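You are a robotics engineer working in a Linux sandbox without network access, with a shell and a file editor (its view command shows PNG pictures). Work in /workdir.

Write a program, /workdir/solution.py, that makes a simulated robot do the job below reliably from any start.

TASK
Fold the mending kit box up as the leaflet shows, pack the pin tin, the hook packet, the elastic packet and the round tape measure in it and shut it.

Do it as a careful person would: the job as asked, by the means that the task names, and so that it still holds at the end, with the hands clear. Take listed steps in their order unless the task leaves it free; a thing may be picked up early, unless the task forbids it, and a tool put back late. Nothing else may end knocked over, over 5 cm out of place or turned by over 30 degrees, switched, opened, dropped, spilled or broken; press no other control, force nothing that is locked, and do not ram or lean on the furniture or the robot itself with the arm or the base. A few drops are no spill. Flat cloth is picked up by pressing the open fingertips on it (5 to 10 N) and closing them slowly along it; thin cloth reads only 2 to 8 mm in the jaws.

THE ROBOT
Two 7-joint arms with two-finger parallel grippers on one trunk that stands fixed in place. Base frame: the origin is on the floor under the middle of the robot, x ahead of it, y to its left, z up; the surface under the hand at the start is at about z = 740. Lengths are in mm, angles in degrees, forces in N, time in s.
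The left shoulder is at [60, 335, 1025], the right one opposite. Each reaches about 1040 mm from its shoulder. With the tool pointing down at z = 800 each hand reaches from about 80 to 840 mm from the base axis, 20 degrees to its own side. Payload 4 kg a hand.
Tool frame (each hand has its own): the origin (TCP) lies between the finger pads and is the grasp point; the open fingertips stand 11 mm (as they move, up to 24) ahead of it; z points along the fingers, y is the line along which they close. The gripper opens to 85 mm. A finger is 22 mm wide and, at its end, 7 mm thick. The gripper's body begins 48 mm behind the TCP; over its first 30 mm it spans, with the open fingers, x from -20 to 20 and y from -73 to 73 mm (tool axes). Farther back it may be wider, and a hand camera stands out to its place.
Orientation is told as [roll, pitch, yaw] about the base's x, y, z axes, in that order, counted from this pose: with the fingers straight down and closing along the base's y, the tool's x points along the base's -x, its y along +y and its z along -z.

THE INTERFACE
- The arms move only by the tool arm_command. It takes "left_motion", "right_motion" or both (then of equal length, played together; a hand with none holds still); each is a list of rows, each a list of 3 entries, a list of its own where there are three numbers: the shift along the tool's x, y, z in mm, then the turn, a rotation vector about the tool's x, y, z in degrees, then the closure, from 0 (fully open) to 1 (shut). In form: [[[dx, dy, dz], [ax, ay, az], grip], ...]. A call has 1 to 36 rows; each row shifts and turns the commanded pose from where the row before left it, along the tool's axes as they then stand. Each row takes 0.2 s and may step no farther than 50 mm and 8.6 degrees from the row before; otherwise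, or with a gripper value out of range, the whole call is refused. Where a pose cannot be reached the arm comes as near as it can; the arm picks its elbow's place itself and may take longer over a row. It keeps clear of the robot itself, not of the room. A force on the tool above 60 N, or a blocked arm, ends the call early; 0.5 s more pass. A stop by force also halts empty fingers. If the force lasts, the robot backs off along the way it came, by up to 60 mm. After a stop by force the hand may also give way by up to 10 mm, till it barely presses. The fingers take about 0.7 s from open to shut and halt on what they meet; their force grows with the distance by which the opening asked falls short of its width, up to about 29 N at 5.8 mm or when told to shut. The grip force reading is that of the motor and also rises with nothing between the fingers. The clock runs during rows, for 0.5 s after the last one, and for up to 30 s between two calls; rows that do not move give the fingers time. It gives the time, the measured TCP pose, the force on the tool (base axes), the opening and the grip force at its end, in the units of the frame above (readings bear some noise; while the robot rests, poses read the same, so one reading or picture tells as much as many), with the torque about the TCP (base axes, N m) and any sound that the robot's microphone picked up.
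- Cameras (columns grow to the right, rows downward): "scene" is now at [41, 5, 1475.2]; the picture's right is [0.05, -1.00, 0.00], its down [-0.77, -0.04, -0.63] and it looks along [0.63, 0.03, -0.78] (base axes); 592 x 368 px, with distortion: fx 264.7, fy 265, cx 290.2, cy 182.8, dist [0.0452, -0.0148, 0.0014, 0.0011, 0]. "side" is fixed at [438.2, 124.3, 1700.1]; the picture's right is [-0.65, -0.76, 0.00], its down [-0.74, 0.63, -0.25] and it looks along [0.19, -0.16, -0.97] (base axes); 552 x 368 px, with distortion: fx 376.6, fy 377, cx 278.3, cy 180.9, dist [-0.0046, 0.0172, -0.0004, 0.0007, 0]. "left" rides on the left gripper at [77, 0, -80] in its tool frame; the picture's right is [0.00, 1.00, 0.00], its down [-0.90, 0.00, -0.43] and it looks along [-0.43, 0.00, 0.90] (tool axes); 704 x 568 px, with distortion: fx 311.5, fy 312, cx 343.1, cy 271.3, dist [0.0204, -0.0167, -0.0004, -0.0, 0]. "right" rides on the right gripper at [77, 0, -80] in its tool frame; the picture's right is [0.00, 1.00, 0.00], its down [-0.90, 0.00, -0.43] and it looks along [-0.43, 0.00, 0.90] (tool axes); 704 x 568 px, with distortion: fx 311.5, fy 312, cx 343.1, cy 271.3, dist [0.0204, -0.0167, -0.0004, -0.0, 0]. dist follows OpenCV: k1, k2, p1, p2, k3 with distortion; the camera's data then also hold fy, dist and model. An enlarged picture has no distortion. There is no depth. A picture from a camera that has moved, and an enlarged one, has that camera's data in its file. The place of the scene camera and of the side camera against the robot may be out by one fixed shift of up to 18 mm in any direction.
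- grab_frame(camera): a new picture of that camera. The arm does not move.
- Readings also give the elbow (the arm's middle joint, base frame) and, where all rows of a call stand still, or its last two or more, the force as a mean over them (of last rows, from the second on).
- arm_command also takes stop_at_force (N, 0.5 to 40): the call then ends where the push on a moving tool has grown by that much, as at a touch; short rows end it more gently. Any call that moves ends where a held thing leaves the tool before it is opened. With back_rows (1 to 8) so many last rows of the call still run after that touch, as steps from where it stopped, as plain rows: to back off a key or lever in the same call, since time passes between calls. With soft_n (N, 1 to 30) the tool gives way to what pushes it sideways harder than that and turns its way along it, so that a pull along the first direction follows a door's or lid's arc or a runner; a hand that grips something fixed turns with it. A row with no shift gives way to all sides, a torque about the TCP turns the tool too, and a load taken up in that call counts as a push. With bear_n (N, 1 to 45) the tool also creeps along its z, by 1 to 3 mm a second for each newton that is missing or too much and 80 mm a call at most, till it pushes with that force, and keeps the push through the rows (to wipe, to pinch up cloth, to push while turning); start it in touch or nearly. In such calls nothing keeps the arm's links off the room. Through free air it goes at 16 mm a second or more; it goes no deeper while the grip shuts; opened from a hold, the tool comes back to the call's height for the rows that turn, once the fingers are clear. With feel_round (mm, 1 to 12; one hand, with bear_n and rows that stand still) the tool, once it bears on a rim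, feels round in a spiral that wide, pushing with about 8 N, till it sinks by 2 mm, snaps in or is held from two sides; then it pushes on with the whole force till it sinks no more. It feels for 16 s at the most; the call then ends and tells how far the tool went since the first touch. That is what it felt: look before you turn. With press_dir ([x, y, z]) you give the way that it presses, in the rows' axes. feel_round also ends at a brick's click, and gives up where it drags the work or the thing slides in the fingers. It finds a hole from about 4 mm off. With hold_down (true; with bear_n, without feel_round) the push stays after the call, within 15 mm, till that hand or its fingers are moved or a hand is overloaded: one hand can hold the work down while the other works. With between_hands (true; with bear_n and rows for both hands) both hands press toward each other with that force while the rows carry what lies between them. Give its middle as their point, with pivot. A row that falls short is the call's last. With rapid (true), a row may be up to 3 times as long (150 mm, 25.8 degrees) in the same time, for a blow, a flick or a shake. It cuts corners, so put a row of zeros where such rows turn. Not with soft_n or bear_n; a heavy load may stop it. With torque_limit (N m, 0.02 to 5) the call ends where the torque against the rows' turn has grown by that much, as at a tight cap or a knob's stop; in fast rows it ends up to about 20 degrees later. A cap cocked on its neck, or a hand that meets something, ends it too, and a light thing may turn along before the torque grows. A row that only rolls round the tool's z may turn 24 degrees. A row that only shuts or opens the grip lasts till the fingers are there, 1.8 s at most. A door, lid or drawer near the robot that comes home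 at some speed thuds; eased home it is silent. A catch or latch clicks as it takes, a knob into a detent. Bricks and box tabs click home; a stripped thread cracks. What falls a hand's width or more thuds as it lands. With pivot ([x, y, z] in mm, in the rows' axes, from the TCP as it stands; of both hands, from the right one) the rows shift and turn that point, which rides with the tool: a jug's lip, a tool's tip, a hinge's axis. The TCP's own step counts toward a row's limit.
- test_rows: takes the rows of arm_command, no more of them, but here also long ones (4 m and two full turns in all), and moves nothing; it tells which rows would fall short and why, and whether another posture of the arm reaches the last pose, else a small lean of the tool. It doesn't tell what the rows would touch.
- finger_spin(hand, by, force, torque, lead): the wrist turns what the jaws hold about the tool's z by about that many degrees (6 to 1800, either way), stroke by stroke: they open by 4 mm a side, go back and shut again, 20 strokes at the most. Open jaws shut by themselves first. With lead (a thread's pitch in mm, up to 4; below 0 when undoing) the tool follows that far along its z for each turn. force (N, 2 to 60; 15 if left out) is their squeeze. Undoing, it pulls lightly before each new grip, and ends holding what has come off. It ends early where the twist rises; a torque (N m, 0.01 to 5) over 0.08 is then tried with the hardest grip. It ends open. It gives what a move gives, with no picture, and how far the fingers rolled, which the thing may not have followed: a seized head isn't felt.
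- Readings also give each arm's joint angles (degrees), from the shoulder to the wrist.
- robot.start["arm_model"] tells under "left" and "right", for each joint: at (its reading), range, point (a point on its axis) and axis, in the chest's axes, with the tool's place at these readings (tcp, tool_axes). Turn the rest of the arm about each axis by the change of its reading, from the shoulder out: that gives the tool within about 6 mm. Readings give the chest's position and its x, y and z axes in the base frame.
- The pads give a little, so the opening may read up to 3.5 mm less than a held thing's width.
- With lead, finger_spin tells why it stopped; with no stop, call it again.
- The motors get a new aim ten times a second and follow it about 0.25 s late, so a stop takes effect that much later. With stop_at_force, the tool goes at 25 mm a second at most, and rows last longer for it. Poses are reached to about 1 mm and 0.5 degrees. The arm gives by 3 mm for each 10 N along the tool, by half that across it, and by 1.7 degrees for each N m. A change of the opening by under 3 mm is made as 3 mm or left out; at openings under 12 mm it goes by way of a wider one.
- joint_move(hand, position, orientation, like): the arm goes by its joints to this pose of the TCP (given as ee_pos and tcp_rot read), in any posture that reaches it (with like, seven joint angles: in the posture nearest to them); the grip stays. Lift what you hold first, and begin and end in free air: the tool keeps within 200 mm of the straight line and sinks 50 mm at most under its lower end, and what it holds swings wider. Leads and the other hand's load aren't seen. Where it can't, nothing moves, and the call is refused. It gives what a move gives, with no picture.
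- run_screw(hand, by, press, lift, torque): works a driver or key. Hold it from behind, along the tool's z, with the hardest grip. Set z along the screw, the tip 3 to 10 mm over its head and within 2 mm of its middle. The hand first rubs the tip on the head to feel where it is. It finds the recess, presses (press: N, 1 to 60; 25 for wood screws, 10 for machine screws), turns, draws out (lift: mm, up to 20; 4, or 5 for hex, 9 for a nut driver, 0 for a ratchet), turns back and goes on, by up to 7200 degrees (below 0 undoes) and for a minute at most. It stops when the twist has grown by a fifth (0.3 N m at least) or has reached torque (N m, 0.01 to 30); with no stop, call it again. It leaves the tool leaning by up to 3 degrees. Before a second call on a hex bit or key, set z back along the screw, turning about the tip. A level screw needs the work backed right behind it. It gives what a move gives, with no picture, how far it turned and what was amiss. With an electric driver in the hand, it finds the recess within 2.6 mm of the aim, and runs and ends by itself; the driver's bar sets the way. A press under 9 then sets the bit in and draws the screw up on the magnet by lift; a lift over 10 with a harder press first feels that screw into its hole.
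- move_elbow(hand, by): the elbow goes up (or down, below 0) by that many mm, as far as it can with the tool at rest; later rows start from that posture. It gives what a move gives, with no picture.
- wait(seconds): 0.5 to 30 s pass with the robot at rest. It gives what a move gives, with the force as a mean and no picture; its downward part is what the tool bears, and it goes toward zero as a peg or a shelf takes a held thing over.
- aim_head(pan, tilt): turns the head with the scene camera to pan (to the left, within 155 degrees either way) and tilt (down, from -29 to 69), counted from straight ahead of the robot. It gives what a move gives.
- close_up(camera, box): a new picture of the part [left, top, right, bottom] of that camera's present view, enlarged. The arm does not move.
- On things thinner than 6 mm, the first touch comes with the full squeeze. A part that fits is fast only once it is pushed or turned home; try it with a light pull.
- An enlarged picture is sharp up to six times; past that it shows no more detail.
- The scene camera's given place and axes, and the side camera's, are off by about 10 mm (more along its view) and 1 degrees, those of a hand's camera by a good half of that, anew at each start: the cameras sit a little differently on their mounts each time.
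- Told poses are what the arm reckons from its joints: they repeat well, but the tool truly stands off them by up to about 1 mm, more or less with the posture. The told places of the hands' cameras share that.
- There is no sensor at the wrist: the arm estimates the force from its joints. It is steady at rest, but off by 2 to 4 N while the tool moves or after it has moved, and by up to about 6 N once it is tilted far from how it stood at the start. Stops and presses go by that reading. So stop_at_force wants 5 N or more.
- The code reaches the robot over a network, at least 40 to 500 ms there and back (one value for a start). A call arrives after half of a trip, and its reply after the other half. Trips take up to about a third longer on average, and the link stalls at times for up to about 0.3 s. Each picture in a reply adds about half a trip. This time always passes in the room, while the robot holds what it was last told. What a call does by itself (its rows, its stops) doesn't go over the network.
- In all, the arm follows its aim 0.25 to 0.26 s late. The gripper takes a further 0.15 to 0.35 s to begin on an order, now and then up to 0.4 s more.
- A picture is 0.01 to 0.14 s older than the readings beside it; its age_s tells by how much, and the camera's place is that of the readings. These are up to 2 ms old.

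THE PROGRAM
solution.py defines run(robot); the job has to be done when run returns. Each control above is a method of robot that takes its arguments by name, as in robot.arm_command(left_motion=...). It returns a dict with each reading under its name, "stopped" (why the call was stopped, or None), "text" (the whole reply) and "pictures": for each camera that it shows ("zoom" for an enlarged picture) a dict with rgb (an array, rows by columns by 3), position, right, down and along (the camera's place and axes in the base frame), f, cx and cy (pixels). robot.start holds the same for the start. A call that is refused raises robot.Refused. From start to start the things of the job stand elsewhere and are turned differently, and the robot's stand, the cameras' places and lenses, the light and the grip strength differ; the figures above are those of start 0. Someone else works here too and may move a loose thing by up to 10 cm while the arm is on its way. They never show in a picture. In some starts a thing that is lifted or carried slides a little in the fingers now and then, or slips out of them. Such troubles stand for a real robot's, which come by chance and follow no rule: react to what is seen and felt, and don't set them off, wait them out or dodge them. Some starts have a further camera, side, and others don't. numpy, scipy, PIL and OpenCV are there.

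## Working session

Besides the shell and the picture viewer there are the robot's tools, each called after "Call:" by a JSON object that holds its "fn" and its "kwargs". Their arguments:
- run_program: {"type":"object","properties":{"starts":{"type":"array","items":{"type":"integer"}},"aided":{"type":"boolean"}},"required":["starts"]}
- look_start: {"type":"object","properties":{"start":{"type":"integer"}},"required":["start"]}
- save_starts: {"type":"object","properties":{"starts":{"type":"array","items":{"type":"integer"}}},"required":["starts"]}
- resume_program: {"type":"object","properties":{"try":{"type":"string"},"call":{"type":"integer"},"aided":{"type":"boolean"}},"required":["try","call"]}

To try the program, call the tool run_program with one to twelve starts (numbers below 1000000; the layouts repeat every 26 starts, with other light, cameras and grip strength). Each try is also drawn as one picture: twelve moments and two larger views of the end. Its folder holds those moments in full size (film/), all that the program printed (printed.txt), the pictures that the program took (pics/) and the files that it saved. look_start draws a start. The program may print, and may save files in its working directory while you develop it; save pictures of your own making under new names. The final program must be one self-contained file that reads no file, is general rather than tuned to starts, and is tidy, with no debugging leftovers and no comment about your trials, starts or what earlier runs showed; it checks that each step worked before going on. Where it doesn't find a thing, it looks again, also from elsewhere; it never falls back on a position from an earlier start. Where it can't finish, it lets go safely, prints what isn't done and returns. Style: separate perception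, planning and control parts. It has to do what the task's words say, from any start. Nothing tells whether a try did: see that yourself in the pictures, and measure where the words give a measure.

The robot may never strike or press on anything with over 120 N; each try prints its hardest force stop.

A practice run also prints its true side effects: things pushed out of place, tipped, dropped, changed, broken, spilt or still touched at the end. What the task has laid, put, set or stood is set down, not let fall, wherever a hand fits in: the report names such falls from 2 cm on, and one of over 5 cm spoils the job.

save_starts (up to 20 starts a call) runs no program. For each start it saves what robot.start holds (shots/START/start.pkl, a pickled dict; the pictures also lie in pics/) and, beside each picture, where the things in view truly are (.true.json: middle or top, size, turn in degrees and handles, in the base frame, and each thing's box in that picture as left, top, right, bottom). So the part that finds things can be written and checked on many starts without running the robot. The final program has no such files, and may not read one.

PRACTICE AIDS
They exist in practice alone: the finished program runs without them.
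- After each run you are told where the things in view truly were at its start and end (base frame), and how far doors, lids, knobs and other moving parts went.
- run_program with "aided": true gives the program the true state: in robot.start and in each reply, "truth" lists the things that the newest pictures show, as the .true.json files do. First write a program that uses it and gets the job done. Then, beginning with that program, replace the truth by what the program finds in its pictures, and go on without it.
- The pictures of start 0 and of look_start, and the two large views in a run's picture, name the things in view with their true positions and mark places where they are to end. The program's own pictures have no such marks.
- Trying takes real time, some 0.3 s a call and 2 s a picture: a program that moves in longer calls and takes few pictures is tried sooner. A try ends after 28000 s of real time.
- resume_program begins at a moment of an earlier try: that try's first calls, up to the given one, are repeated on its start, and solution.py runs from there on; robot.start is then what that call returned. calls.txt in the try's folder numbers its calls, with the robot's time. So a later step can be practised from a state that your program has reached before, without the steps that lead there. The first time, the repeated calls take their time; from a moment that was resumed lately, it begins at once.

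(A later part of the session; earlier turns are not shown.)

```bash
cd /workdir && cat src/30_see.py src/35_eyes.py
```

```text
# ---------------------------------------------------------------- perception: pictures
COLOURS = {"table": (-0.39, -0.06), "card": (0.19, -0.33), "shaded card": (0.33, -0.56), "grey": (0.02, -0.04),
           "wood": (0.65, -0.42), "cane": (0.2, -0.85),
           **{name: item[3] for name, item in ITEMS.items()}}


def sample(image, uv):
    """An image's values at these pixel positions (an array of rows of them)."""
    uv = uv.astype(np.float32)
    return cv2.remap(image, uv[..., 0], uv[..., 1], cv2.INTER_LINEAR, borderMode=cv2.BORDER_CONSTANT)


class View:
    """A picture, sorted into colours, and its camera, set right by the error of its mount."""

    def __init__(self, picture, mount_error=np.zeros(6)):
        self.picture = picture
        self.set_mount(mount_error)
        rgb = picture["rgb"].astype(np.float32)
        logs = np.log(cv2.GaussianBlur(rgb, (0, 0), 0.8) + 4)
        tint = logs[..., ::2] - logs[..., 1:2]
        teal = (tint[..., 0] < -0.22) & (np.abs(tint[..., 1]) < 0.28) & (rgb[..., 1] > 35)
        cast = np.median(tint[teal], axis=0) - COLOURS["table"] if teal.sum() > 2000 else np.zeros(2)
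        nearest = np.argmin([np.sum((tint - cast - colour) ** 2, axis=-1) for colour in COLOURS.values()], axis=0)
        nearest[logs.max(axis=-1) < np.log(34)] = list(COLOURS).index("grey")
        self.mask = {name: np.float32(nearest == i) for i, name in enumerate(COLOURS)}
        self.mask["card"] += self.mask["shaded card"]
        self.red = np.ascontiguousarray(rgb[..., 0])
        self.not_card = np.float32(rgb[..., 1] * np.exp(COLOURS["card"][0] + cast[0]) - self.red)

    def set_mount(self, error):
        told = np.array([self.picture[k] for k in ("right", "down", "along")], float)
        self.eye = vec(*self.picture["position"]) + error[:3] @ told
        self.axes = from_rotvec(error[3:]).T @ told

    def project(self, points):
        c = self.picture
        d = (points - self.eye) @ self.axes.T
        x, y = np.moveaxis(np.clip(d[..., :2] / np.maximum(d[..., 2:], 1.0), -1.6, 1.6), -1, 0)
        k1, k2, p1, p2, k3 = c.get("dist", np.zeros(5))
        r2 = x * x + y * y
        k = 1 + r2 * (k1 + r2 * (k2 + r2 * k3))
        return np.stack([c["f"] * (x * k + 2 * p1 * x * y + p2 * (r2 + 2 * x * x)) + c["cx"],
                         c.get("fy", c["f"]) * (y * k + p1 * (r2 + 2 * y * y) + 2 * p2 * x * y) + c["cy"]], -1)

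    def chart(self, name, xs, ys, z):
        """Where a colour shows, as a chart of a level plane with a row for each x and a column for each y."""
        x, y = np.meshgrid(xs, ys, indexing="ij")
        return sample(self.mask[name], self.project(np.stack([x, y, np.full(x.shape, z)], -1)))


# ---------------------------------------------------------------- perception: the box's edges
class Edges:
    """The edges of a box that a view can show: its outline against the table, and the dark cuts in front of card."""

    def __init__(self, view, box, panels=None):
        self.view = view
        chosen = np.isin(EDGE_PANEL, [list(PANELS).index(name) for name in panels or PANELS])
        panel, place, cut = EDGE_PANEL[chosen], EDGE_PLACE[chosen], EDGE_CUT[chosen]
        R = box.panels()[0][panel]
        face, outward = R[:, :, 2], np.einsum("nij,nj->ni", R, EDGE_NORMAL[chosen])
        middle = box.place(panel, place + UP * CARD / 2)
        distance = np.linalg.norm(middle - view.eye, axis=1)
        ray = (middle - view.eye) / distance[:, None]
        along = np.cross(outward, face)
        across = unit(np.cross(along, ray))
        across *= np.sign(np.sum(across * outward, axis=1) + 1e-9)[:, None]
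        level = np.sign(np.sum(across * face, axis=1)) * CARD / 2
        beyond = middle + face * level[:, None] + across * 1.5
        outline = np.isinf(box.depth(view.eye, unit(beyond - view.eye), (0, CARD / 2, CARD)))
        in_sight = box.depth(view.eye, ray, (CARD / 2,)) > distance - 4
        dark = cut & ~outline & in_sight & (np.sum(outward * ray, axis=1) < -0.45)
        keep = (outline | dark) & (np.abs(np.sum(along * ray, axis=1)) < 0.95)
        self.panel, self.dark = panel[keep], dark[keep]
        self.place = (place + UP * (CARD / 2 + level * outline)[:, None])[keep]
        points = box.place(self.panel, self.place)
        self.uv = view.project(points)
        self.tangent = view.project(points + along[keep]) - self.uv
        normal = unit(self.tangent[:, ::-1] * (1, -1) + 1e-9)
        self.normal = normal * np.sum(normal * (view.project(points + across[keep]) - self.uv), axis=1, keepdims=True)

    def find(self, reach):
        """Looks across each edge, up to so many mm either way, and keeps those that are found."""
        view, steps = self.view, np.arange(-reach - 7, reach + 7.01, 0.25)
        lines = self.uv[:, None] + self.normal[:, None] * steps[:, None]

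        def band(values, start, end):
            total = np.cumsum(values, axis=1)
            first, last, count = int(28 + start * 4), int(28 + end * 4), len(steps) - 56
            return (total[:, last:last + count] - total[:, first - 1:first - 1 + count]) / (last - first + 1)

        def along_edge(image, half, count):
            return np.array([sample(image, lines + self.tangent[:, None] * s) for s in np.linspace(-half, half, count)])

        card, table = sample(view.mask["card"], lines), sample(view.mask["table"], lines)
        not_card = along_edge(view.not_card, 1.5, 3).mean(axis=0)
        outline = (band(not_card, 0, 2) - band(not_card, -2, 0)) / (band(not_card, 2, 4).clip(10) * 0.3)
        outline *= (band(card, -6.5, -2) > 0.4) & (band(table, 2, 5) > 0.7)
        red = along_edge(view.red, 7, 9)
        mottle = red.std(axis=0) / (red.mean(axis=0) + 10)
        dark = (band(mottle, -1, 1) - np.maximum(band(mottle, -5, -3), band(mottle, 3, 5))) / 0.1
        dark *= (band(card, -6, -3) > 0.7) & (band(card, 3, 6) > 0.7)
        strength = np.where(self.dark[:, None], dark, outline)
        offsets = steps[28:-28]
        best = np.argmax(strength * (1 - 0.3 * np.abs(offsets) / reach), axis=1)
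        peak = strength[np.arange(len(best)), best]
        weight = (strength - 0.7 * peak[:, None]).clip(0) * (np.abs(offsets - offsets[best][:, None]) < 2) + 1e-9
        self.offset = weight @ offsets / weight.sum(axis=1)
        self.found = (peak > 1) & (best > 0) & (best < len(offsets) - 1)
        missed = ~self.found & (np.mean(card + table, axis=1) > 0.9)
        self.support = np.sum(self.found * (1 - (self.offset / reach) ** 2)) - 0.7 * missed.sum()
        self.share = self.support / max(130, self.found.sum() + missed.sum())
        return self

    def misfit(self, box):
        """How far, in mm, the found edges lie from those of this box."""
        f = self.found
        gap = self.uv[f] - self.view.project(box.place(self.panel[f], self.place[f]))
        return self.offset[f] + np.sum(gap * self.normal[f], axis=1) / np.sum(self.normal[f] ** 2, axis=1)


def solve(misfit, start, spread, scale):
    """Robust least squares for parameters that are expected within `spread` of zero."""
    x, spread = np.array(start, float), np.array(spread, float)
    for _ in range(3):
        r = misfit(x)
        J = np.array([(misfit(x + step) - r) / 0.02 for step in np.eye(len(x)) * 0.02]).T
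        change = np.zeros(len(x))
        for _ in range(6):
            weight = 1 / (1 + ((r + J @ change) / scale) ** 2) ** 2
            normal = J.T @ (J * weight[:, None]) + np.diag(spread ** -2)
            change = -np.linalg.solve(normal, J.T @ (weight * r) + x / spread ** 2)
        x = x + change
    return x


def search_box(view, box, yaws, radius):
    """The box, moved to where its outline covers most card and least table."""
    f, cell = box.frame, 4.0
    grid = np.arange(-90 - radius // cell, 91 + radius // cell) * cell
    seen = view.chart("card", f.x + grid, f.y + grid, f.z) - view.chart("table", f.x + grid, f.y + grid, f.z)
    best = (-np.inf, box)
    for yaw in yaws:
        shape = np.zeros((181, 181), np.float32)
        for (R, t), panel in zip(zip(*box.changed((0, 0, yaw)).panels()), PANELS.values()):
            rays = np.insert(panel[3], 2, CARD, axis=1) @ R.T + t - view.eye
            shadow = view.eye + rays * (f.z - view.eye[2]) / rays[:, 2:] - f.origin
            cv2.fillPoly(shape, [np.int32((shadow[:, 1::-1] / cell + 90) * 16)], 1, shift=4)
        _, score, _, (column, row) = cv2.minMaxLoc(cv2.matchTemplate(seen, shape, cv2.TM_CCORR))
        if score > best[0]:
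            best = (score, box.changed((grid[row + 90], grid[column + 90], yaw)))
    return best[1]


def scan_crease(view, box, crease):
    """The box with this crease at the angle that the edges of its panels bear out best."""
    angles = np.arange(0, 97, 2) if crease in ("back", "lid") else np.arange(-60 if "ear" in crease[0] else 0, 125, 4)
    return max((box.changed(angles={crease: angle}) for angle in angles),
               key=lambda trial: Edges(view, trial, carried_by(crease)).find(4).support)


def fit_box(view, box, creases=(), panels=None, reaches=(8, 4, 2.5)):
    """Fits the box's place and these creases to the edges of these panels. Gives the box and the edges' support."""
    def at(x):
        return box.changed(x[:3], {c: box.angles[c] + a for c, a in zip(creases, x[3:])})

    x = np.zeros(3 + len(creases))
    for reach in reaches:
        edges = Edges(view, at(x), panels).find(reach)
        x = solve(lambda x: edges.misfit(at(x)), x, [20, 20, 10] + [4] * len(creases), reach / 2)
    return at(x), Edges(view, at(x)).find(4).support


def read_box(view, box, unknown):
    """As fit_box, from a guess in which the unknown creases may stand at any angle."""
    if unknown:
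        moved = {name for crease in unknown for name in carried_by(crease)}
        box, _ = fit_box(view, box, panels=[name for name in PANELS if name not in moved])
    for crease in unknown:
        box = scan_crease(view, box, crease)
    return fit_box(view, box, [c for c, angle in box.angles.items() if c in unknown or angle and c in ("floor", "back", "lid")])


def fit_mounts(shots, box):
    """From (camera, view) pairs of the flat blank: its place, each camera's mount error, and the edges that agree.

    Each view by a hand's camera also has a small error of its own, since the arm is not quite where it reckons.
    """
    cameras = ("left", "right", "scene")

    def at(x):
        errors = x[3:].reshape(-1, 6)
        for (camera, view), own in zip(shots, errors[3:]):
            view.set_mount(errors[cameras.index(camera)] + own * (camera != "scene"))
        return box.changed(x[:3])

    def misfit(x):
        now = at(x)
        return np.concatenate([e.misfit(now) for e in edges])

    spread = np.r_[(50, 50, 10), np.repeat([5, 0.5] * 2 + [12, 1] + [0.7, 0.15] * len(shots), 3)]
    x = np.zeros(len(spread))
    at(x)
    rough = [search_box(view, box, (0,), 80).frame.origin for camera, view in shots if camera != "scene"]
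    x[:3] = np.median(rough, axis=0) - box.frame.origin
    x[15:18] = dict(shots)["scene"].axes @ x[:3]
    for reach, trust in ((20, 4), (12, 4), (5, 1), (2.5, 1)):
        now = at(x)
        edges = [Edges(view, now).find(reach) for _, view in shots]
        x = solve(misfit, x, spread / trust, reach / 2)
    now = at(x)
    agreeing = [np.sum(np.abs(e.misfit(now)) < 1.2) for e in edges]
    return now, dict(zip(cameras, x[3:].reshape(-1, 6))), agreeing


# ---------------------------------------------------------------- perception: the table and the things on it
TABLE_X, TABLE_Y = np.arange(200.0, 1100.0, 4.0), np.arange(-800.0, 801.0, 4.0)


def chart_points(z):
    return np.stack(np.broadcast_arrays(TABLE_X[:, None], TABLE_Y, z), -1)


def table_top(view, z):
    """The part of the table's chart (TABLE_X by TABLE_Y) that lies within the table's outline."""
    bare = cv2.morphologyEx(np.uint8(view.chart("table", TABLE_X, TABLE_Y, z) > 0.5), cv2.MORPH_OPEN, np.ones((5, 5)))
    return cv2.fillConvexPoly(np.zeros_like(bare), cv2.convexHull(cv2.findNonZero(bare)), 1)


def near_edge(views, z):
    """The x of the table's near edge, from views taken above the table."""
    xs, ys = np.arange(200.0, 700.0), np.arange(-400.0, 401.0, 4.0)
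    edges = []
    for view in views:
        table, grey = (view.chart(name, xs, ys, z) > 0.5 for name in ("table", "grey"))
        for column in range(len(ys)):
            row = np.argmax(np.convolve(table[:, column], np.ones(10))[9:] == 10)
            if row > 10 and grey[row - 10:row, column].sum() > 6 and xs[row] < view.eye[0]:
                edges.append(xs[row])
    return np.percentile(edges, 25) if len(edges) > 10 else None


def find_leaflet(view, z):
    """Points on the leaflet, the big pale thing that stands behind the work."""
    pale = np.uint8(view.chart("grey", TABLE_X, TABLE_Y, z) > 0.5) * table_top(view, z)
    _, labels, stats, _ = cv2.connectedComponentsWithStats(cv2.morphologyEx(pale, cv2.MORPH_OPEN, np.ones((5, 5))))
    areas = stats[:, cv2.CC_STAT_AREA] * (stats[:, cv2.CC_STAT_TOP] > 60)
    if areas.max() < 500:
        return np.zeros((0, 3))
    rows, columns = np.nonzero(labels == np.argmax(areas))
    spots = np.c_[TABLE_X[rows], TABLE_Y[columns], np.full(len(rows), z)]
    foot = np.linspace(*(spots[np.argmin(spots @ (1, way, 0))] for way in (-1, 1)), 40)
    return np.vstack([foot + (0.15 * up, 0, up) for up in range(0, 300, 12)])


def item_shape(name, pose, z):
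    """Points that span the coloured part of an item that lies at (x, y, yaw)."""
    length, width, is_round, _ = ITEMS[name]
    if is_round:
        ring = np.array([(cosd(a), sind(a)) for a in range(0, 360, 10)])
        layers = [(length / 2 - 2.5, ITEM_HEIGHT)] if name == "pin tin" else [(length / 2 - 0.7, 2), (length / 2 - 0.7, 16)]
    else:
        ring = vec((1, 1), (1, -1), (-1, -1), (-1, 1)) * (length, width) / 2 @ rot_z(pose[2])[:2, :2].T
        layers = [(1, 1), (1, ITEM_HEIGHT)]
    return np.vstack([np.insert(ring * size + pose[:2], 2, z + up, axis=1) for size, up in layers])


def find_item(view, name, z, where):
    """An item's (x, y, yaw) and how far (mm) its outline is from the expected one; `where` charts the places to try."""
    amount = cv2.boxFilter(view.chart(name, TABLE_X, TABLE_Y, z + ITEM_HEIGHT) * where, -1, (15, 15), normalize=False)
    fits = [(None, np.inf)]
    while len(fits) < 4 and amount.max() > 14:
        column, row = cv2.minMaxLoc(amount)[3]
        fits.append(fit_item(view, name, z, TABLE_X[row], TABLE_Y[column]))
        cv2.circle(amount, (column, row), 25, 0, -1)
    return min(fits, key=lambda fit: fit[1])


def fit_item(view, name, z, x, y):
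    """Fits an item's outline to the patch of its colour near this place."""
    grid = np.arange(-62, 62.1, 0.5)
    xs, ys = x + grid, y + grid
    mask = np.uint8(view.chart(name, xs, ys, z + ITEM_HEIGHT) > 0.5)
    _, labels, stats, _ = cv2.connectedComponentsWithStats(cv2.dilate(mask, np.ones((9, 9))))
    rows, columns = np.nonzero(mask & np.isin(labels, np.flatnonzero(stats[:, cv2.CC_STAT_AREA] > 700)))
    if len(rows) < 600:
        return None, np.inf
    spot = np.c_[xs[rows], ys[columns]]
    ways = np.array([(cosd(a), sind(a)) for a in range(0, 360, 10)]).T
    extent = (spot @ ways).max(axis=0)
    middle = spot.mean(axis=0)

    def misfit(x):
        rays = item_shape(name, x[:3] + (*middle, 0), z) - view.eye
        shadow = view.eye[:2] + rays[:, :2] * (z + ITEM_HEIGHT - view.eye[2]) / rays[:, 2:]
        return (shadow @ ways).max(axis=0) + x[3] - extent

    fits = [solve(misfit, solve(misfit, (0, 0, yaw, 0), (30, 30, 900, 0.3), 8), (30, 30, 900, 0.3), 2)
            for yaw in ((0,) if ITEMS[name][2] else (-60, 0, 60))]
    best = min(fits, key=lambda x: np.abs(misfit(x)).mean())
    return best[:3] + (*middle, 0), np.abs(misfit(best)).mean()


# ---------------------------------------------------------------- perception: the cameras
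class Eyes:
    """Takes the pictures and keeps the errors of the cameras' mounts."""

    def __init__(self, robot):
        self.robot = robot
        self.overview = None
        self.forget_mounts()

    def forget_mounts(self):
        self.mounts = {camera: np.zeros(6) for camera in ("left", "right", "scene")}

    def grab(self, camera):
        return View(self.robot.grab_frame(camera=camera)["pictures"][camera], self.mounts[camera])

    def zoom(self, points, margin):
        """A close-up by the scene camera that holds these points and so many mm around them."""
        self.overview.set_mount(self.mounts["scene"])
        uv = self.overview.project(np.vstack([points + way * margin for way in np.vstack([np.eye(3), -np.eye(3)])]))
        size = self.overview.red.shape[::-1]
        box = np.r_[np.clip(uv.min(axis=0), 0, np.subtract(size, 40)), np.clip(uv.max(axis=0), 40, size)]
        return View(self.robot.close_up(camera="scene", box=box.tolist())["pictures"]["zoom"], self.mounts["scene"])

    def zoom_on(self, box, margin=25):
        return self.zoom(box.place(EDGE_PANEL, EDGE_PLACE), margin)

    def find_blank(self, z, pan, tilt):
        """Roughly where the flat blank is, searched for all over the table with the head turned this way."""
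        self.robot.aim_head(pan=pan, tilt=tilt)
        self.overview = self.grab("scene")
        f = search_box(self.overview, Box(Frame(600, 0, 0, 1, z)), np.arange(-180, 180, 4), 300).frame
        box = Box(Frame(f.x, f.y, wrap(f.yaw, 180), 1 if abs(f.yaw) < 90 else -1, z))
        view = self.zoom_on(box, 40)
        box, _ = fit_box(view, box, reaches=(20, 15))
        return box if Edges(view, box).find(20).share > 0.2 else None

    def find_box(self, before, expected=(), unknown=(), hand=None):
        """The box after a step that should have brought some creases to the expected angles; it may have been moved."""
        for attempt in range(4):
            guess = before.changed(angles=expected)
            view = self.grab(hand) if hand else self.zoom_on(guess, 25 + 40 * attempt)
            searched = search_box(view, guess, np.arange(-12, 13, 3) * (1 + attempt), 130)
            fits = [read_box(view, box, unknown) for box in (guess, searched)]
            if expected:
                box, support = read_box(view, before, unknown)
                fits.append((box, support - 30))
            box, _ = max(fits, key=lambda fit: fit[1])
            share = Edges(view, box).find(4).share
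            if share > 0.45 and np.linalg.norm(box.frame.origin - before.frame.origin) < 25:
                return box
            before = Box((box if share > 0.2 else searched).frame, before.angles)
        return None

    def find_packed(self, name, box):
        """An item's place inside the box, or None."""
        frame = box.frame
        view = self.zoom(frame.point([(u, v, 25) for u in (-90, 90) for v in (-80, 80)]), 30)
        u, v, _ = np.moveaxis(frame.local(chart_points(frame.z)), -1, 0)
        pose, misfit = find_item(view, name, frame.z + CARD, (np.abs(u) < 84) & (np.abs(v) < 72))
        return pose if misfit < 8 else None

    def find_items(self, names, table, where):
        """The places of those of these items that the scene camera shows."""
        halves = [self.zoom(vec((table.edge, -40 * s, table.z), (950, 660 * s, table.z), (table.edge, 660 * s, table.z)), 10)
                  for s in (1, -1)]
        fits = {name: min((find_item(view, name, table.z, where) for view in halves), key=lambda fit: fit[1]) for name in names}
        return {name: pose for name, (pose, misfit) in fits.items() if misfit < 9}
```

```bash
cd /workdir && cat src/40_plan.py src/45_paths.py src/50_arms.py
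```

```text
# ---------------------------------------------------------------- planning: the work place
class Table:
    """The table's height, near edge and outline, and the leaflet that stands on it."""

    def __init__(self, z, edge, top, leaflet):
        self.z, self.edge, self.leaflet = z, edge, leaflet
        self.top = top * np.uint8(TABLE_X > edge)[:, None]
        self.spots = chart_points(z)

    def near(self, point, radius):
        return np.linalg.norm(self.spots[..., :2] - point[:2], axis=-1) < radius


def rest_pose(hand):
    return vec(400, 470 * SIGN[hand], 1010), tool(90 * SIGN[hand]), OPEN


def stretch(hand, p, R):
    """How far the wrist is from the shoulder in this pose of the tool; it reaches to about 720 mm."""
    return np.linalg.norm(p - R[:, 2] * 309.5 - (60, 335 * SIGN[hand], 1025), axis=-1)


def looking_at(target, R, distance):
    """The pose in which a hand's camera sees this point well clear of the fingers."""
    return target - R @ (vec(-sind(14), 0, cosd(14)) * distance + (77, 0, -80)), R, OPEN


def calibration_poses(hand, frame):
    """Views of the blank from places and directions that differ enough to show up a camera's error."""
    s, poses = SIGN[hand], []
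    for along, yaw, lean_v, lean_u in ((180, 90, 20, 0), (90, 180, 10, -5), (-50, 90, 30, -15), (40, 0, 10, -15)):
        target = frame.point((0, 64 + along * s * frame.side, 0))
        target[:2] = min(target[0], 620), s * max(s * target[1], -90)
        poses.append(looking_at(target, tool(yaw * s, lean_v * s, lean_u), 200))
    return poses


def work_place(frame, table):
    """Where the blank is best folded: within both arms' reach, short of the leaflet, and square to the robot.

    The near flaps lie either well on the table or well over its edge, so that no fingertip catches on that edge.
    """
    farthest = min(570, table.leaflet[:, 0].min(initial=2000) - 215)
    if table.edge + 152 <= farthest:
        x = np.clip(535, table.edge + 152, farthest)
    else:
        x = max(min(table.edge + 106, farthest), table.edge + 45)
    return Frame(x, -45 * frame.side, 1.5 * frame.side, frame.side, frame.z)


def between(start, end, part):
    return Frame(*(a + (b - a) * part for a, b in zip((start.x, start.y, start.yaw), (end.x, end.y, end.yaw))),
                 start.side, start.z)


def in_the_way(points, frame, place, margin=0.0):
    """Whether an item at these points would be met by the blank on its way to the work place, or by the work."""
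    met = False
    for f, low, high, half in ([(between(frame, place, part), -235, 362, 190) for part in np.linspace(0, 1, 6)]
                               + [(place, -200, 330, 200), (place, -370, 480, 75)]):
        u, v, _ = np.moveaxis(f.local(points), -1, 0)
        met = met | ((np.abs(u) < half + margin) & (v > low - margin) & (v < high + margin))
    return met


def spare_spot(hand, pose, others, table, unwanted):
    """The nearest free spot for an item at which this hand can take it up again straight from above."""
    reach = stretch(hand, table.spots + UP * 25, DOWN)
    free = (reach > 400) & (reach < 670) & (table.spots[..., 1] * SIGN[hand] > 120) & ~unwanted
    free &= cv2.distanceTransform(table.top, cv2.DIST_L2, 5) * 4 > 55
    for other in others:
        free &= ~table.near(other, 105)
    for point in table.leaflet[:40:3]:
        free &= ~table.near(point, 120)
    if not free.any():
        raise Trouble("there is no free spot on the table")
    return min(table.spots[free], key=lambda spot: np.linalg.norm(spot[:2] - pose[:2]))


def drag_spots(frame, table_edge, ends=(278, -143)):
    """Where the lid hand and the front hand press on the blank: as far apart as the table under it allows."""
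    def spot(end):
        options = [vec(u, v, CARD) for v in np.linspace(end, 64, 24) for u in (0, 22, 44)]
        return next((p for p in options if frame.point(p)[0] > table_edge + 25), options[-1])

    return {frame.lid_hand: spot(ends[0]), frame.front_hand: spot(ends[1])}


# ---------------------------------------------------------------- planning: taking and carrying items
def hand_points(width):
    """Points on the outside of the hand, in the tool's frame."""
    tip, points = tip_length(width), []
    for s in (-1, 1):
        points += [(x, s * (width / 2 + out), z) for x in (-11, 0, 11) for out in (0, 7) for z in np.arange(tip, tip - 41, -8)]
        points += [(x, s * np.interp(z, [-60, tip - 40], [62 + width / 8, width / 2 + 12]), z)
                   for x in (-18, 0, 18) for z in np.arange(tip - 45, -81, -10)]
    for y in (-25, 0, 25):
        points += [(x, y, z) for x, z in ((-55, -80), (-55, -100), (-55, -120), (60, -70), (92, -65), (92, -95))]
        points += [(80, y * 1.8, z) for z in (-125, -150, -170)]
    points += [(47 * cosd(a), 47 * sind(a), z) for a in range(0, 360, 30) for z in range(-90, -300, -25)]
    return np.array(points)


def obstacles(box, items, table):
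    """Points on everything that a hand has to keep clear of."""
    flat = np.stack(np.meshgrid(np.arange(-136.0, 137, 8), np.arange(-180.0, 309, 8)), -1).reshape(-1, 2)
    flat = flat[panel_at(flat) >= 0]
    card = np.vstack([box.place(panel_at(flat), np.insert(flat, 2, 0, axis=1)), box.place(EDGE_PANEL, EDGE_PLACE)])
    rims = [item_shape(name, pose, table.z) for name, pose in items.items()]
    rims = [rim + (np.roll(rim, 1, axis=0) - rim) * part for rim in rims for part in np.arange(0, 1, 0.2)]
    return cKDTree(np.vstack([card[card[:, 2] > table.z + 8], table.leaflet, *rims]))


class Grasp:
    """A way to take an item: the tool's pose, the item's width between the pads, and the opening beforehand."""

    def __init__(self, centre, yaw, lean, width):
        flat = tool(yaw)
        self.yaw, self.lean, self.width, self.wide = yaw, lean, width, min(OPEN, width + 24)
        self.R = turn(flat[:, 1], lean) @ flat
        beyond = (7.5 - 11 * abs(sind(lean))) / cosd(lean)
        self.offset = UP * 11 + self.R[:, 2] * (beyond - tip_length(width))
        self.p = centre + self.offset


def best_grasp(hand, name, pose, z, things):
    """The grasp that is within reach and clear of other things; upright and across the short side if it can be."""
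    length, width, is_round, _ = ITEMS[name]
    s = SIGN[hand]
    turns = [(a, width) for a in range(0, 360, 15)] if is_round else [(pose[2] + 90 * k, (width, length)[k % 2]) for k in range(4)]

    def cost(g):
        room = min(things.query(hand_points(g.wide) @ g.R.T + g.p + UP * up)[0].min() for up in (0, 20, 50, 90))
        reach = max(stretch(hand, g.p + UP * up, g.R) for up in (0, 70))
        return (abs(g.lean) + (g.width - width) + abs(g.yaw * s - 100) / 30
                + 8 * max(0, reach - 700) + 0.5 * max(0, 25 - room) + 15 * max(0, 7 - room))

    options = [Grasp(vec(*pose[:2], z), 120 * s + wrap(yaw - 120 * s), lean, across)
               for yaw, across in turns for lean in (0, -18, 18, -28, 28, -38, 38)]
    return min((g for g in options if -5 < g.yaw * s < 235), key=cost)


# Where each item goes in the box, and the yaw of the hand that lays it there.
SLOTS = {"pin tin": (-33, 36, 90), "hook packet": (-37, -25, 180), "elastic packet": (37, -25, 180), "tape measure": (32, 36, 90)}


def in_body(pose, frame):
    u, v, _ = frame.local((*pose[:2], 0))
    return abs(u) < 86 and abs(v) < 76


def clear_of_walls(name, pose, frame):
    """Whether an item in the box leaves room for the lid's wings and flap."""
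    u, v, _ = frame.local(item_shape(name, pose, frame.z)).T
    return np.abs(u).max() < 77 and v.min() > -58


def way_to_slot(hand, grasp, name, frame, table):
    """The poses that take an item low over the table, round the open lid, and over a wall to above its slot."""
    s, (u, v, yaw) = SIGN[hand], SLOTS[name]
    start, goal = frame.local(grasp.p - grasp.offset), vec(u, v, 0)
    height = grasp.offset[2]

    def wall_gap(p):
        return max(abs(p[0]) - 88, abs(p[1]) - 78)

    way = [(grasp.p + UP * (64 if wall_gap(start) < 70 else 28), grasp.R)]
    R = tool(frame.yaw + yaw * s)
    if start[1] > 110:
        side = NEAR if start[0] < -100 and frame.x - 205 > table.edge else FAR
        corners = [(168 * side, min(start[1], 370)), (168 * side, 110), (150 * side, 60)]
        if start[0] * side < 168 and start[1] > 250:
            corners = [(start[0], max(start[1], 370)), (168 * side, 370)] + corners[1:]
        leaning_R = rot_z(frame.yaw) @ tool(90 * s, 22 * s)
        for corner in corners:
            up = 75 if corner[1] < 100 else 40
            way.append((frame.point((*corner, up)) - leaning_R[:, 2] * height, leaning_R))
    else:
        outside = [p for p in np.linspace(start, goal, 60) if wall_gap(p) > 75][-1:]
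        way += [(frame.point(p) + UP * (height + 28), R) for p in outside]
        way += [(frame.point(p + unit(goal - p) * 25) + UP * (height + 64), R) for p in outside]
    return way + [(frame.point(goal) + UP * (height + 64), R)]


# ---------------------------------------------------------------- planning: the hands' poses on the box
def leaning(R, towards, deg):
    """These tool axes with the wrist leaning further towards a level direction."""
    return turn(np.cross(UP, towards), deg) @ R


def fingertip_against(point, normal, R):
    """TCP at which the shut fingertips touch a face at this point."""
    x, y, z = R.T
    stand_off = 7 * abs(normal @ x) + 6.5 * abs(normal @ y) + 4 * np.hypot(normal @ x, normal @ z)
    return point + normal * stand_off - z * (tip_length(0) - 4)


def pad_against(point, normal, R, width, side):
    """TCP at which the tip of the pad that lies towards `side` touches a face at this point."""
    x, y, z = R.T
    stand_off = 9 * abs(normal @ x) + 1.25 * abs(normal @ y) + 2.0
    return point + normal * stand_off - z * (tip_length(width) - 2) - y * np.sign(y @ side) * (width / 2 + 3.25)


def on_flap(radius, angle):
    """(Outwards from the crease, up from the table) of a point of the outer face of a flap at this angle."""
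    return radius * cosd(angle) + CARD / 2 * sind(angle), CARD / 2 * (1 - cosd(angle)) + radius * sind(angle)


FORWARD = vec(0, -1, 0)
ACROSS_FRONT = tool(-180)
SHUTTING_WIDTH = 80.0


class Poses:
    """Poses (position, axes, opening) of the hands on a box with this frame."""

    def __init__(self, frame):
        self.frame = frame

    def tcp(self, point, R, width):
        return (*self.frame.pose(point, R), width)

    def at(self, point, R, width=0, side=(0, 0, 0)):
        """With the lowest edge of a pad at this point."""
        return self.tcp(vec(*point) - pad_corner(R, width, vec(*side)), R, width)

    def aside(self, hand):
        """Off the hand's own end of the box, where it hides nothing of it."""
        if hand == self.frame.lid_hand:
            return self.at((0, 380, 190), tool(110, 35))
        return self.at((0, -270, 150), tool(-110, -35))

    def touching(self, name, spot, angles, R, gap=0.0):
        """With the shut fingertips on a spot of a panel's outer face."""
        point, normal = outer_face(name, spot, angles)
        return self.tcp(fingertip_against(point + normal * gap, normal, R), R, 0)

    def pad(self, crease, out, R):
        """Gives poses of the outer pad from (outwards from a crease, up from the table, lean outwards, opening)."""
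        crease, out = vec(*crease, 0), vec(*out, 0)
        return lambda o, z, lean, width=OPEN: self.at(crease + out * o + UP * z, leaning(R, out, lean), width, out)

    def astride_ear(self, ear, angle, width, up=0.0):
        end, s = (1 if ear[0] == "back ear" else -1), ear[1]
        R, t = panel_pose(ear, {("side", s): 89, ear: angle})
        point = R @ vec(s * 110, end * 119, CARD / 2) + t
        return self.tcp(vec(*point[:2], 14 + tip_length(0) + up), tool(end * (180 - 90 * s + s * max(angle, -12))), width)

    def behind_inner(self, front, curl, lean, gap=0.0):
        angles = {"front": front, "rim": curl, "inner": curl}
        return self.touching("inner", (0, -165), angles, leaning(ACROSS_FRONT, FORWARD, lean), gap)

    def astride_front(self, z, width, tipped=0.0):
        """Over the finished front wall, with the box tipped by so much about that wall's foot."""
        foot, Q = vec(0, -78, 0), rot_x(tipped)
        return self.tcp(foot + Q @ vec(0, 4.8, z + tip_length(0)) + UP * tipped * 0.1, Q @ ACROSS_FRONT, width)

    def under_lid(self, back):
        return self.touching("lid", (0, 240), {"back": back, "lid": back * 0.12}, tool(90, np.interp(back, [25, 90], [60, 40])))

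    def inside_lid(self, back, gap=0.0):
        R = tool(-90, -40)
        point, normal = outer_face("lid", (0, 165), {"back": back})
        return self.tcp(fingertip_against(point - normal * (CARD + gap), -normal, R), R, 0)

    def on_rim(self, tilt, gap=0.0):
        """On top of the front wall, with the box tilted about its back crease."""
        return self.at(vec(0, 76.5, 0) + rot_x(-tilt) @ vec(0, -156.5, 52 + gap), tool(-90, -15))

    def before_front(self, gap, up=0.0):
        R = tool(-180, -62)
        return self.tcp(fingertip_against(vec(0, -78 - gap, 36 + up), FORWARD, R), R, 0)

    def before_flap(self, lid, flap, radius, gap=0.0):
        return self.touching("flap", (0, 268.6 + radius), {"back": 90, "lid": lid, "flap": flap}, tool(-180, -62), gap)

    def behind_lid(self, back, lid, radius, lean, gap=0.0):
        """With the foremost of the open fingers on the lid's outer face."""
        R = tool(180, lean)
        point, normal = outer_face("lid", (0, 125.5 + radius), {"back": back, "lid": lid})
        return self.tcp(pad_against(point + normal * gap, normal, R, SHUTTING_WIDTH, FORWARD), R, SHUTTING_WIDTH)

    def astride_hinge(self, lid, gap=0.0):
        """With one finger on the lid, and the other behind the back wall to keep it upright."""
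        lean = 35 - (lid - 64) * 0.68
        p, R = self.frame.local(self.behind_lid(90, lid, 70, lean)[0]), tool(180, lean)
        behind = pad_against(vec(0, 76.5 + gap, 0), -FORWARD, R, SHUTTING_WIDTH, -FORWARD)
        along = vec(0, -sind(lid), cosd(lid))
        return self.tcp(p + along * (behind[1] - p[1]) / along[1], R, SHUTTING_WIDTH)

    def moved(self, pose, by):
        return pose[0] + self.frame.axes @ vec(*by), pose[1], pose[2]

# ---------------------------------------------------------------- control: the arms
def split_turn(hand, R):
    """The tool's lean (a rotation vector) and its yaw, unwrapped to the range of this hand's wrist."""
    z = R[:, 2]
    axis = np.cross(-UP, z)
    size = np.linalg.norm(axis)
    lean = axis / size * np.degrees(np.arctan2(size, -z[2])) if size > 1e-9 else np.zeros(3)
    flat = from_rotvec(lean).T @ R @ DOWN
    middle = 120.0 if hand == "left" else -120.0
    return lean, middle + wrap(np.degrees(np.arctan2(flat[1, 0], flat[0, 0])) - middle)


class Arms:
    """Moves the hands through absolute poses and keeps track of what was commanded."""

    def __init__(self, robot):
        self.robot = robot
        self.reading = robot.start
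        self.pos, self.rot, self.checks, self.clicks = {}, {}, {}, 0
        self.width = {h: min(OPEN, max(0.0, robot.start[h + "_gripper_width"])) for h in HANDS}
        for hand in HANDS:
            self.adopt(hand)

    def measured(self, hand):
        return vec(*self.reading[hand + "_ee_pos"]), from_rpy(self.reading[hand + "_tcp_rot"])

    def force(self, hand):
        return vec(*self.reading[hand + "_ft_force"])

    def opening(self, hand):
        return self.reading[hand + "_gripper_width"]

    def adopt(self, hand):
        self.pos[hand], self.rot[hand] = self.measured(hand)
        self.checks[hand] = 0

    def true_up(self, hand):
        """In free air, draws the tracked pose towards the measured one, as a running mean that evens out the noise."""
        p, R = self.measured(hand)
        self.checks[hand] = 1 if np.linalg.norm(p - self.pos[hand]) > 4 else min(self.checks[hand] + 1, 6)
        part = 1 / self.checks[hand]
        self.pos[hand] = self.pos[hand] + (p - self.pos[hand]) * part
        self.rot[hand] = from_rotvec(rotvec(R @ self.rot[hand].T) * part) @ self.rot[hand]

    def _steps(self, hand, way, step, swing):
        p0, R0, w0 = self.pos[hand], self.rot[hand], self.width[hand]
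        steps = []
        for p, R, w in way:
            (lean0, yaw0), (lean, yaw) = split_turn(hand, R0), split_turn(hand, R)
            angle = np.linalg.norm(lean - lean0) * 0.6 + np.hypot(np.linalg.norm(lean - lean0) * 0.4, yaw - yaw0)
            n = max(1, int(np.ceil(max(np.linalg.norm(p - p0) / step, angle / swing))))
            for t in np.arange(1, n + 1) / n:
                steps.append((p0 + (p - p0) * t,
                              from_rotvec(lean0 + (lean - lean0) * t) @ rot_z(yaw0 + (yaw - yaw0) * t) @ DOWN,
                              w0 + (w - w0) * t))
            p0, R0, w0 = p, R, w
        return steps

    def _row(self, hand, p, R, width):
        before = self.rot[hand]
        row = [(before.T @ (p - self.pos[hand])).tolist(), rotvec(before.T @ R).tolist(),
               float(np.clip(1 - width / OPEN, 0, 1))]
        self.pos[hand], self.rot[hand], self.width[hand] = p, R, width
        return row

    def follow(self, ways, step=40.0, swing=7.5, still=0, carrying=False, **options):
        """Takes each hand through its list of (position, axes, opening). Gives why it stopped, or None."""
        steps = {h: self._steps(h, way, step, swing) for h, way in ways.items()}
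        count = max(map(len, steps.values())) + still
        steps = {h: s + s[-1:] * (count - len(s)) for h, s in steps.items()}
        for first in range(0, count, 36):
            rows = {h + "_motion": [self._row(h, *pose) for pose in s[first:first + 36]] for h, s in steps.items()}
            self.reading = self.robot.arm_command(**rows, **options)
            self.clicks += sum(line.count("click") for line in self.reading["text"].split("\n") if line.startswith("heard"))
            why = self.reading["stopped"]
            short = [line for line in self.reading["text"].split("\n") if "out of reach" in line]
            if why or short:
                aims = {h: [self.shifted(h, 0)] for h in HANDS}
                for hand in HANDS if why else ways:
                    self.adopt(hand)
                row = re.search(r"row (\d+)", why or "")
                if row and "left the tool" in why and not carrying:
                    # Fingers that only rested on the card have come off it; the move goes on.
                    rest = {h: s[min(first + int(row[1]), count - 1):] for h, s in steps.items()}
                    return self.follow({**aims, **rest}, step, swing, **options)
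                return why or short[0]
        return None

    def move(self, ways, free=False, **options):
        """As follow, but a stop is trouble. After a move that ends in free air the tracked pose is trued up."""
        why = self.follow(ways, **options)
        if why:
            raise Trouble(why)
        for hand in ways if free else ():
            self.true_up(hand)

    def start_posture(self):
        """Brings both arms to their rest in a posture from which the wrists can turn far enough either way."""
        for hand in HANDS:
            self.reading = self.robot.joint_move(hand=hand, position=rest_pose(hand)[0].tolist(),
                                                 orientation=[0, 0, 90 * SIGN[hand]], like=[-30, 11, -10, 102, 2, 68, 110])
        for hand in HANDS:
            self.adopt(hand)

    def park(self, *hands):
        """Up, and then aside out of the scene camera's view."""
        self.move({h: [self.shifted(h, UP * max(0, rest_pose(h)[0][2] - 50 - self.pos[h][2])), rest_pose(h)]
                   for h in hands or HANDS}, free=True)

    def back_off(self, *hands):
        """Lets go of whatever these hands touch or grip, and lifts them."""
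        for hand in hands:
            self.adopt(hand)
            if self.opening(hand) > 2:
                self.follow({hand: [self.shifted(hand, 0, min(OPEN, self.opening(hand) + 14))]}, still=1)
            self.follow({hand: [self.shifted(hand, UP * 90)]}, step=15)

    def withdraw(self):
        self.back_off(*HANDS)
        self.follow({h: [self.shifted(h, UP * 100), rest_pose(h)] for h in HANDS}, step=25)

    def fingertip(self, hand):
        """Where the lowest edge of the shut fingers is."""
        p, R = self.measured(hand)
        return p + pad_corner(R, 0, UP)

    def shifted(self, hand, by, width=None):
        return self.pos[hand] + by, self.rot[hand], self.width[hand] if width is None else width

    def make_good(self, hand, limit):
        """Pushes on by as much as the arm has given way, so that the tool gets to where it was sent."""
        goal = self.pos[hand]
        for _ in range(3):
            lag = goal - self.measured(hand)[0]
            spare = limit - np.linalg.norm(self.force(hand))
            if np.linalg.norm(lag) < 1.2 or spare < 2:
                return
            self.move({hand: [self.shifted(hand, lag * min(1.2, spare / 2 / np.linalg.norm(lag)))]}, step=4)

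    def wait(self, seconds):
        self.reading = self.robot.wait(seconds=seconds)

    def press(self, hand, newtons, sideways=(0, 0, 0)):
        """Has a hand that touches push down with this force, and sideways with that one."""
        want = UP * newtons - np.asarray(sideways, float)
        for _ in range(4):
            missing = want - self.force(hand)
            if np.abs(missing).max() < 3:
                return
            self.move({hand: [self.shifted(hand, -missing / (3.0, 3.0, 1.7))]}, step=6)

    def let_up(self, hand):
        """Takes the push off evenly, so that the fingertips do not drag what they stand on."""
        p, _ = self.measured(hand)
        self.move({hand: [(p, self.rot[hand], self.width[hand])]}, step=6)
```

```bash
cd /workdir && cat src/55_handle.py
```

```text
# ---------------------------------------------------------------- control: the work place and the items
class Bench:
    """Finds its bearings, moves the blank and the items, and keeps track of where they are."""

    def __init__(self, arms, eyes):
        self.arms, self.eyes = arms, eyes
        self.box = self.table = None
        self.items = {}

    def find_blank(self, z):
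        for pan, tilt in ((0, 53), (12, 47), (-12, 59)):
            box = self.eyes.find_blank(z, pan, tilt)
            if box:
                return box
        raise Trouble("the blank is not to be seen")

    def fingers_over(self, frame, spots, up):
        poses = {}
        for hand, spot in spots.items():
            point = frame.point(spot) + UP * up
            R = tool(90 * SIGN[hand], 28 * SIGN[hand], -np.clip((point[0] - 620) / 5, 0, 30))
            poses[hand] = [(point - pad_corner(R, 0, UP), R, 0)]
        return poses

    def feel_table(self, frame):
        """The table's height, felt through the middle of the blank's floor."""
        arms, hand = self.arms, frame.front_hand
        spots = {hand: vec(10, 10, CARD)}
        arms.move(self.fingers_over(frame, spots, 150), free=True)
        arms.move(self.fingers_over(frame, spots, 30), free=True)
        if not arms.follow(self.fingers_over(frame, spots, -30), step=4, stop_at_force=7):
            raise Trouble("the table is not to be felt")
        arms.move({hand: [arms.shifted(hand, -UP * 4)]}, step=2)
        arms.press(hand, 12)
        z = arms.fingertip(hand)[2] - CARD + 0.1
        arms.move({hand: [arms.shifted(hand, UP * 30)]}, step=10, free=True)
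        arms.park(hand)
        return z

    def take_bearings(self):
        """Feels the table and sets the cameras right by views of the flat blank."""
        arms, eyes = self.arms, self.eyes
        z = self.feel_table(self.find_blank(NOMINAL_TABLE).frame)
        for _ in range(3):
            eyes.forget_mounts()
            box = self.find_blank(z)
            shots = [("scene", eyes.zoom_on(box, 30))]
            for hand in HANDS:
                for pose in calibration_poses(hand, box.frame):
                    arms.move({hand: [pose]}, free=True, still=1)
                    shots.append((hand, eyes.grab(hand)))
                arms.park(hand)
            box, eyes.mounts, agreeing = fit_mounts(shots, box)
            self.box = eyes.find_box(box)
            unmoved = self.box and np.linalg.norm(self.box.frame.origin - box.frame.origin) < 2
            if unmoved and min(agreeing) > 15 and np.median(agreeing) > 60:
                eyes.overview.set_mount(eyes.mounts["scene"])
                top = table_top(eyes.overview, z)
                edge = near_edge([view for _, view in shots[1:]], z) or TABLE_X[np.argmax(top.mean(axis=1) > 0.3)] + 15
                self.table = Table(z, edge, top, find_leaflet(eyes.overview, z))
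                return
        raise Trouble("the views of the blank do not agree")

    def locate(self, expected=(), unknown=()):
        """Looks where the box is now and how far its creases are folded, if need be with the upper hand's camera."""
        arms = self.arms
        box = self.eyes.find_box(self.box, expected, unknown)
        if box is None:
            hand = max(HANDS, key=lambda hand: arms.pos[hand][2])
            view = looking_at(self.box.frame.point((0, 64, 0)), tool(90 * SIGN[hand], 40 * SIGN[hand], -10), 430)
            way = [arms.shifted(hand, 0), arms.shifted(hand, UP * max(0, view[0][2] - arms.pos[hand][2]))]
            arms.move({hand: way + [view]}, free=True, still=1)
            box = self.eyes.find_box(self.box, expected, unknown, hand)
            arms.move({hand: way[::-1]}, free=True)
        if box is None:
            raise Trouble("the box is not to be seen")
        self.box = box
        return box

    def slide_blank(self, place):
        """Draws the flat blank to this place with a fingertip on each end."""
        arms = self.arms
        ends = vec((0, 280, 0), (0, -140, 0))
        for _ in range(9):
            frame = self.locate().frame
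            way = np.linalg.norm(place.point(ends) - frame.point(ends), axis=1).max()
            if abs(frame.x - place.x) < 6 and abs(frame.y - place.y) < 15 and abs(frame.yaw - place.yaw) < 1.5:
                return
            spots = drag_spots(frame, self.table.edge)
            arms.move(self.fingers_over(frame, spots, 70), free=True)
            arms.move(self.fingers_over(frame, spots, 8), step=25, free=True)
            arms.move(self.fingers_over(frame, spots, -7), step=5)
            stages = [between(frame, place, part) for part in np.linspace(0, min(1, 130 / way), 13)[1:]]
            arms.move({hand: [arms.shifted(hand, (f.point(spot) - frame.point(spot)) * 1.1) for f in stages]
                       for hand, spot in spots.items()})
            arms.move({hand: [(*arms.measured(hand), 0)] for hand in HANDS}, step=4)
            arms.move({hand: [arms.shifted(hand, UP * 60 + vec(0, 50 * SIGN[hand], 0))] for hand in HANDS}, step=20, free=True)
            self.box = Box(stages[-1])
        raise Trouble("the blank does not slide to the work place")

    def survey(self, names):
        """Finds these items, with the scene camera or else from above with the hands' cameras."""
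        arms, table = self.arms, self.table
        where = cv2.erode(table.top, np.ones((5, 5)))
        found = self.eyes.find_items(names, table, where)
        for hand, y in [(hand, y * SIGN[hand]) for y in (450, 130) for hand in HANDS]:
            if len(found) < len(names):
                arms.move({hand: [looking_at(vec(620, y, table.z), tool(90 * SIGN[hand], 15 * SIGN[hand], -10), 380)]}, free=True)
                view = self.eyes.grab(hand)
                arms.park(hand)
                fits = {name: find_item(view, name, table.z, where) for name in names if name not in found}
                found.update({name: pose for name, (pose, misfit) in fits.items() if misfit < 9})
        self.items.update(found)
        if len(found) < len(names):
            raise Trouble("not to be seen: " + ", ".join(name for name in names if name not in found))

    def hand_for(self, name):
        return "left" if self.items[name][1] > 0 else "right"

    def level_of(self, name):
        """The height of what an item lies on."""
        return self.table.z + CARD * in_body(self.items[name], self.box.frame)

    def grasp_for(self, name):
        others = {other: pose for other, pose in self.items.items() if other != name}
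        return best_grasp(self.hand_for(name), name, self.items[name], self.level_of(name), obstacles(self.box, others, self.table))

    def take(self, name):
        """Grips an item where it lies, after a look from close by. Gives the grasp, or None if it was not there."""
        arms, table, hand = self.arms, self.table, self.hand_for(name)
        grasp = self.grasp_for(name)
        high = max(self.box.place(EDGE_PANEL, EDGE_PLACE)[:, 2].max() + 70, table.z + 130)
        arms.move({hand: [arms.shifted(hand, UP * max(0, high - arms.pos[hand][2]))]})
        for _ in range(3):
            p = grasp.p - grasp.R[:, 2] * 85
            over = p + UP * max(0, high - p[2])
            over[0] -= max(0, stretch(hand, over, grasp.R) - 700) * 1.3
            if np.linalg.norm(p - arms.pos[hand]) > 60:
                arms.move({hand: [arms.shifted(hand, UP * max(0, high - arms.pos[hand][2])), (over, grasp.R, OPEN)]})
            arms.move({hand: [(p, grasp.R, OPEN)]}, free=True, still=1)
            pose, misfit = find_item(self.eyes.grab(hand), name, self.level_of(name), table.near(self.items[name], 170) * table.top)
            if misfit > 12:
                return None
            moved = np.linalg.norm(pose[:2] - self.items[name][:2])
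            self.items[name] = pose
            if self.hand_for(name) != hand:
                return None
            before, grasp = grasp, self.grasp_for(name)
            if moved < 20 and abs(grasp.yaw - before.yaw) < 50 and misfit < 3:
                break
        arms.move({hand: [(grasp.p + UP * 45, grasp.R, grasp.wide), (grasp.p + UP * 22, grasp.R, grasp.wide)]}, step=20, free=True)
        if not arms.follow({hand: [(grasp.p, grasp.R, grasp.wide)]}, step=5, stop_at_force=9):
            arms.move({hand: [arms.shifted(hand, 0, grasp.width - 5)]}, still=2)
            if abs(arms.opening(hand) - grasp.width + 0.5) < 3.2:
                return grasp
        self.let_go(hand, grasp.wide)
        return None

    def let_go(self, hand, width):
        arms = self.arms
        arms.move({hand: [arms.shifted(hand, 0, width)]}, still=1)
        arms.move({hand: [arms.shifted(hand, UP * 25), arms.shifted(hand, UP * 70)]}, step=25, free=True)

    def carry(self, hand, grasp, way, down):
        """Takes the gripped item through these poses, sets it down so far below the last, and tells if all went well."""
        arms, width = self.arms, self.arms.width[hand]
        p, R = way[-1]

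        def holding():
            return arms.opening(hand) > grasp.width - 3.7

        stop = arms.follow({hand: [(*pose, width) for pose in way]}, step=30, carrying=True) or not holding()
        if not stop:
            stop = arms.follow({hand: [(p - UP * (down - rest), R, width) for rest in (12, 6, 0)]}, step=13, carrying=True)
        elif holding() and "left the tool" not in str(stop):
            lowest = self.table.z + grasp.offset[2] - arms.pos[hand][2]
            arms.follow({hand: [arms.shifted(hand, UP * lowest)]}, step=5, carrying=True, stop_at_force=12)
        self.let_go(hand, grasp.width + 8)
        return not stop

    def set_aside(self, name, grasp, unwanted):
        """Moves the gripped item to a spare spot. Tells whether it got there."""
        hand = self.hand_for(name)
        others = [pose for other, pose in self.items.items() if other != name]
        spot = spare_spot(hand, self.items[name], others, self.table, unwanted)
        up = 66 if in_body(self.items[name], self.box.frame) else 28
        way = [(point + grasp.offset + UP * up, grasp.R) for point in (vec(*self.items[name][:2], spot[2]), spot)]
        self.items[name] = vec(*spot[:2], self.items[name][2])
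        return self.carry(hand, grasp, way, up)

    def clear_the_way(self, place):
        """Sets aside the items that the blank or the hands would meet, and brings far ones nearer."""
        def awkward(name):
            point = vec(*self.items[name][:2], 0)
            return in_the_way(point, self.box.frame, place) or stretch(self.hand_for(name), point + UP * (place.z + 90), DOWN) > 700

        for _ in range(6):
            self.survey(ITEMS)
            names = sorted(filter(awkward, self.items), key=lambda name: -abs(self.items[name][1]))
            if not names:
                return
            for name in names:
                grasp = self.take(name)
                if not grasp or not self.set_aside(name, grasp, in_the_way(self.table.spots, self.box.frame, place, 14)):
                    break
            self.arms.park()
            self.locate()
        raise Trouble("the items cannot be set aside")

    def prepare(self):
        self.arms.start_posture()
        self.take_bearings()
        place = work_place(self.box.frame, self.table)
        self.clear_the_way(place)
        self.slide_blank(place)

    def pack(self, name):
        """Lays an item in its slot; one that can only be gripped awkwardly is first moved to a better place."""
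        for attempt in range(7):
            frame = self.box.frame
            if not in_body(self.items[name], frame):
                self.survey([name])
            try:
                grasp = self.take(name)
                if grasp and (grasp.lean or grasp.width > ITEMS[name][1]):
                    self.set_aside(name, grasp, in_the_way(self.table.spots, frame, frame, 14) | self.table.near(self.items[name], 60))
                elif grasp:
                    hand = self.hand_for(name)
                    self.carry(hand, grasp, way_to_slot(hand, grasp, name, frame, self.table), 64 - CARD + 0.5)
            except Trouble:
                self.arms.withdraw()
            self.arms.park()
            frame = self.locate().frame
            pose = self.eyes.find_packed(name, self.box)
            if pose is None:
                self.survey([name])
                continue
            self.items[name] = pose
            in_slot = np.linalg.norm(frame.local((*pose[:2], 0))[:2] - SLOTS[name][:2]) < 10
            if clear_of_walls(name, pose, frame) and (in_slot or attempt > 2):
                return
        raise Trouble(f"the {name} does not get into the box")

    def check_contents(self):
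        for name in ITEMS:
            if self.eyes.find_packed(name, self.box) is None:
                self.survey([name])
                self.pack(name)
```

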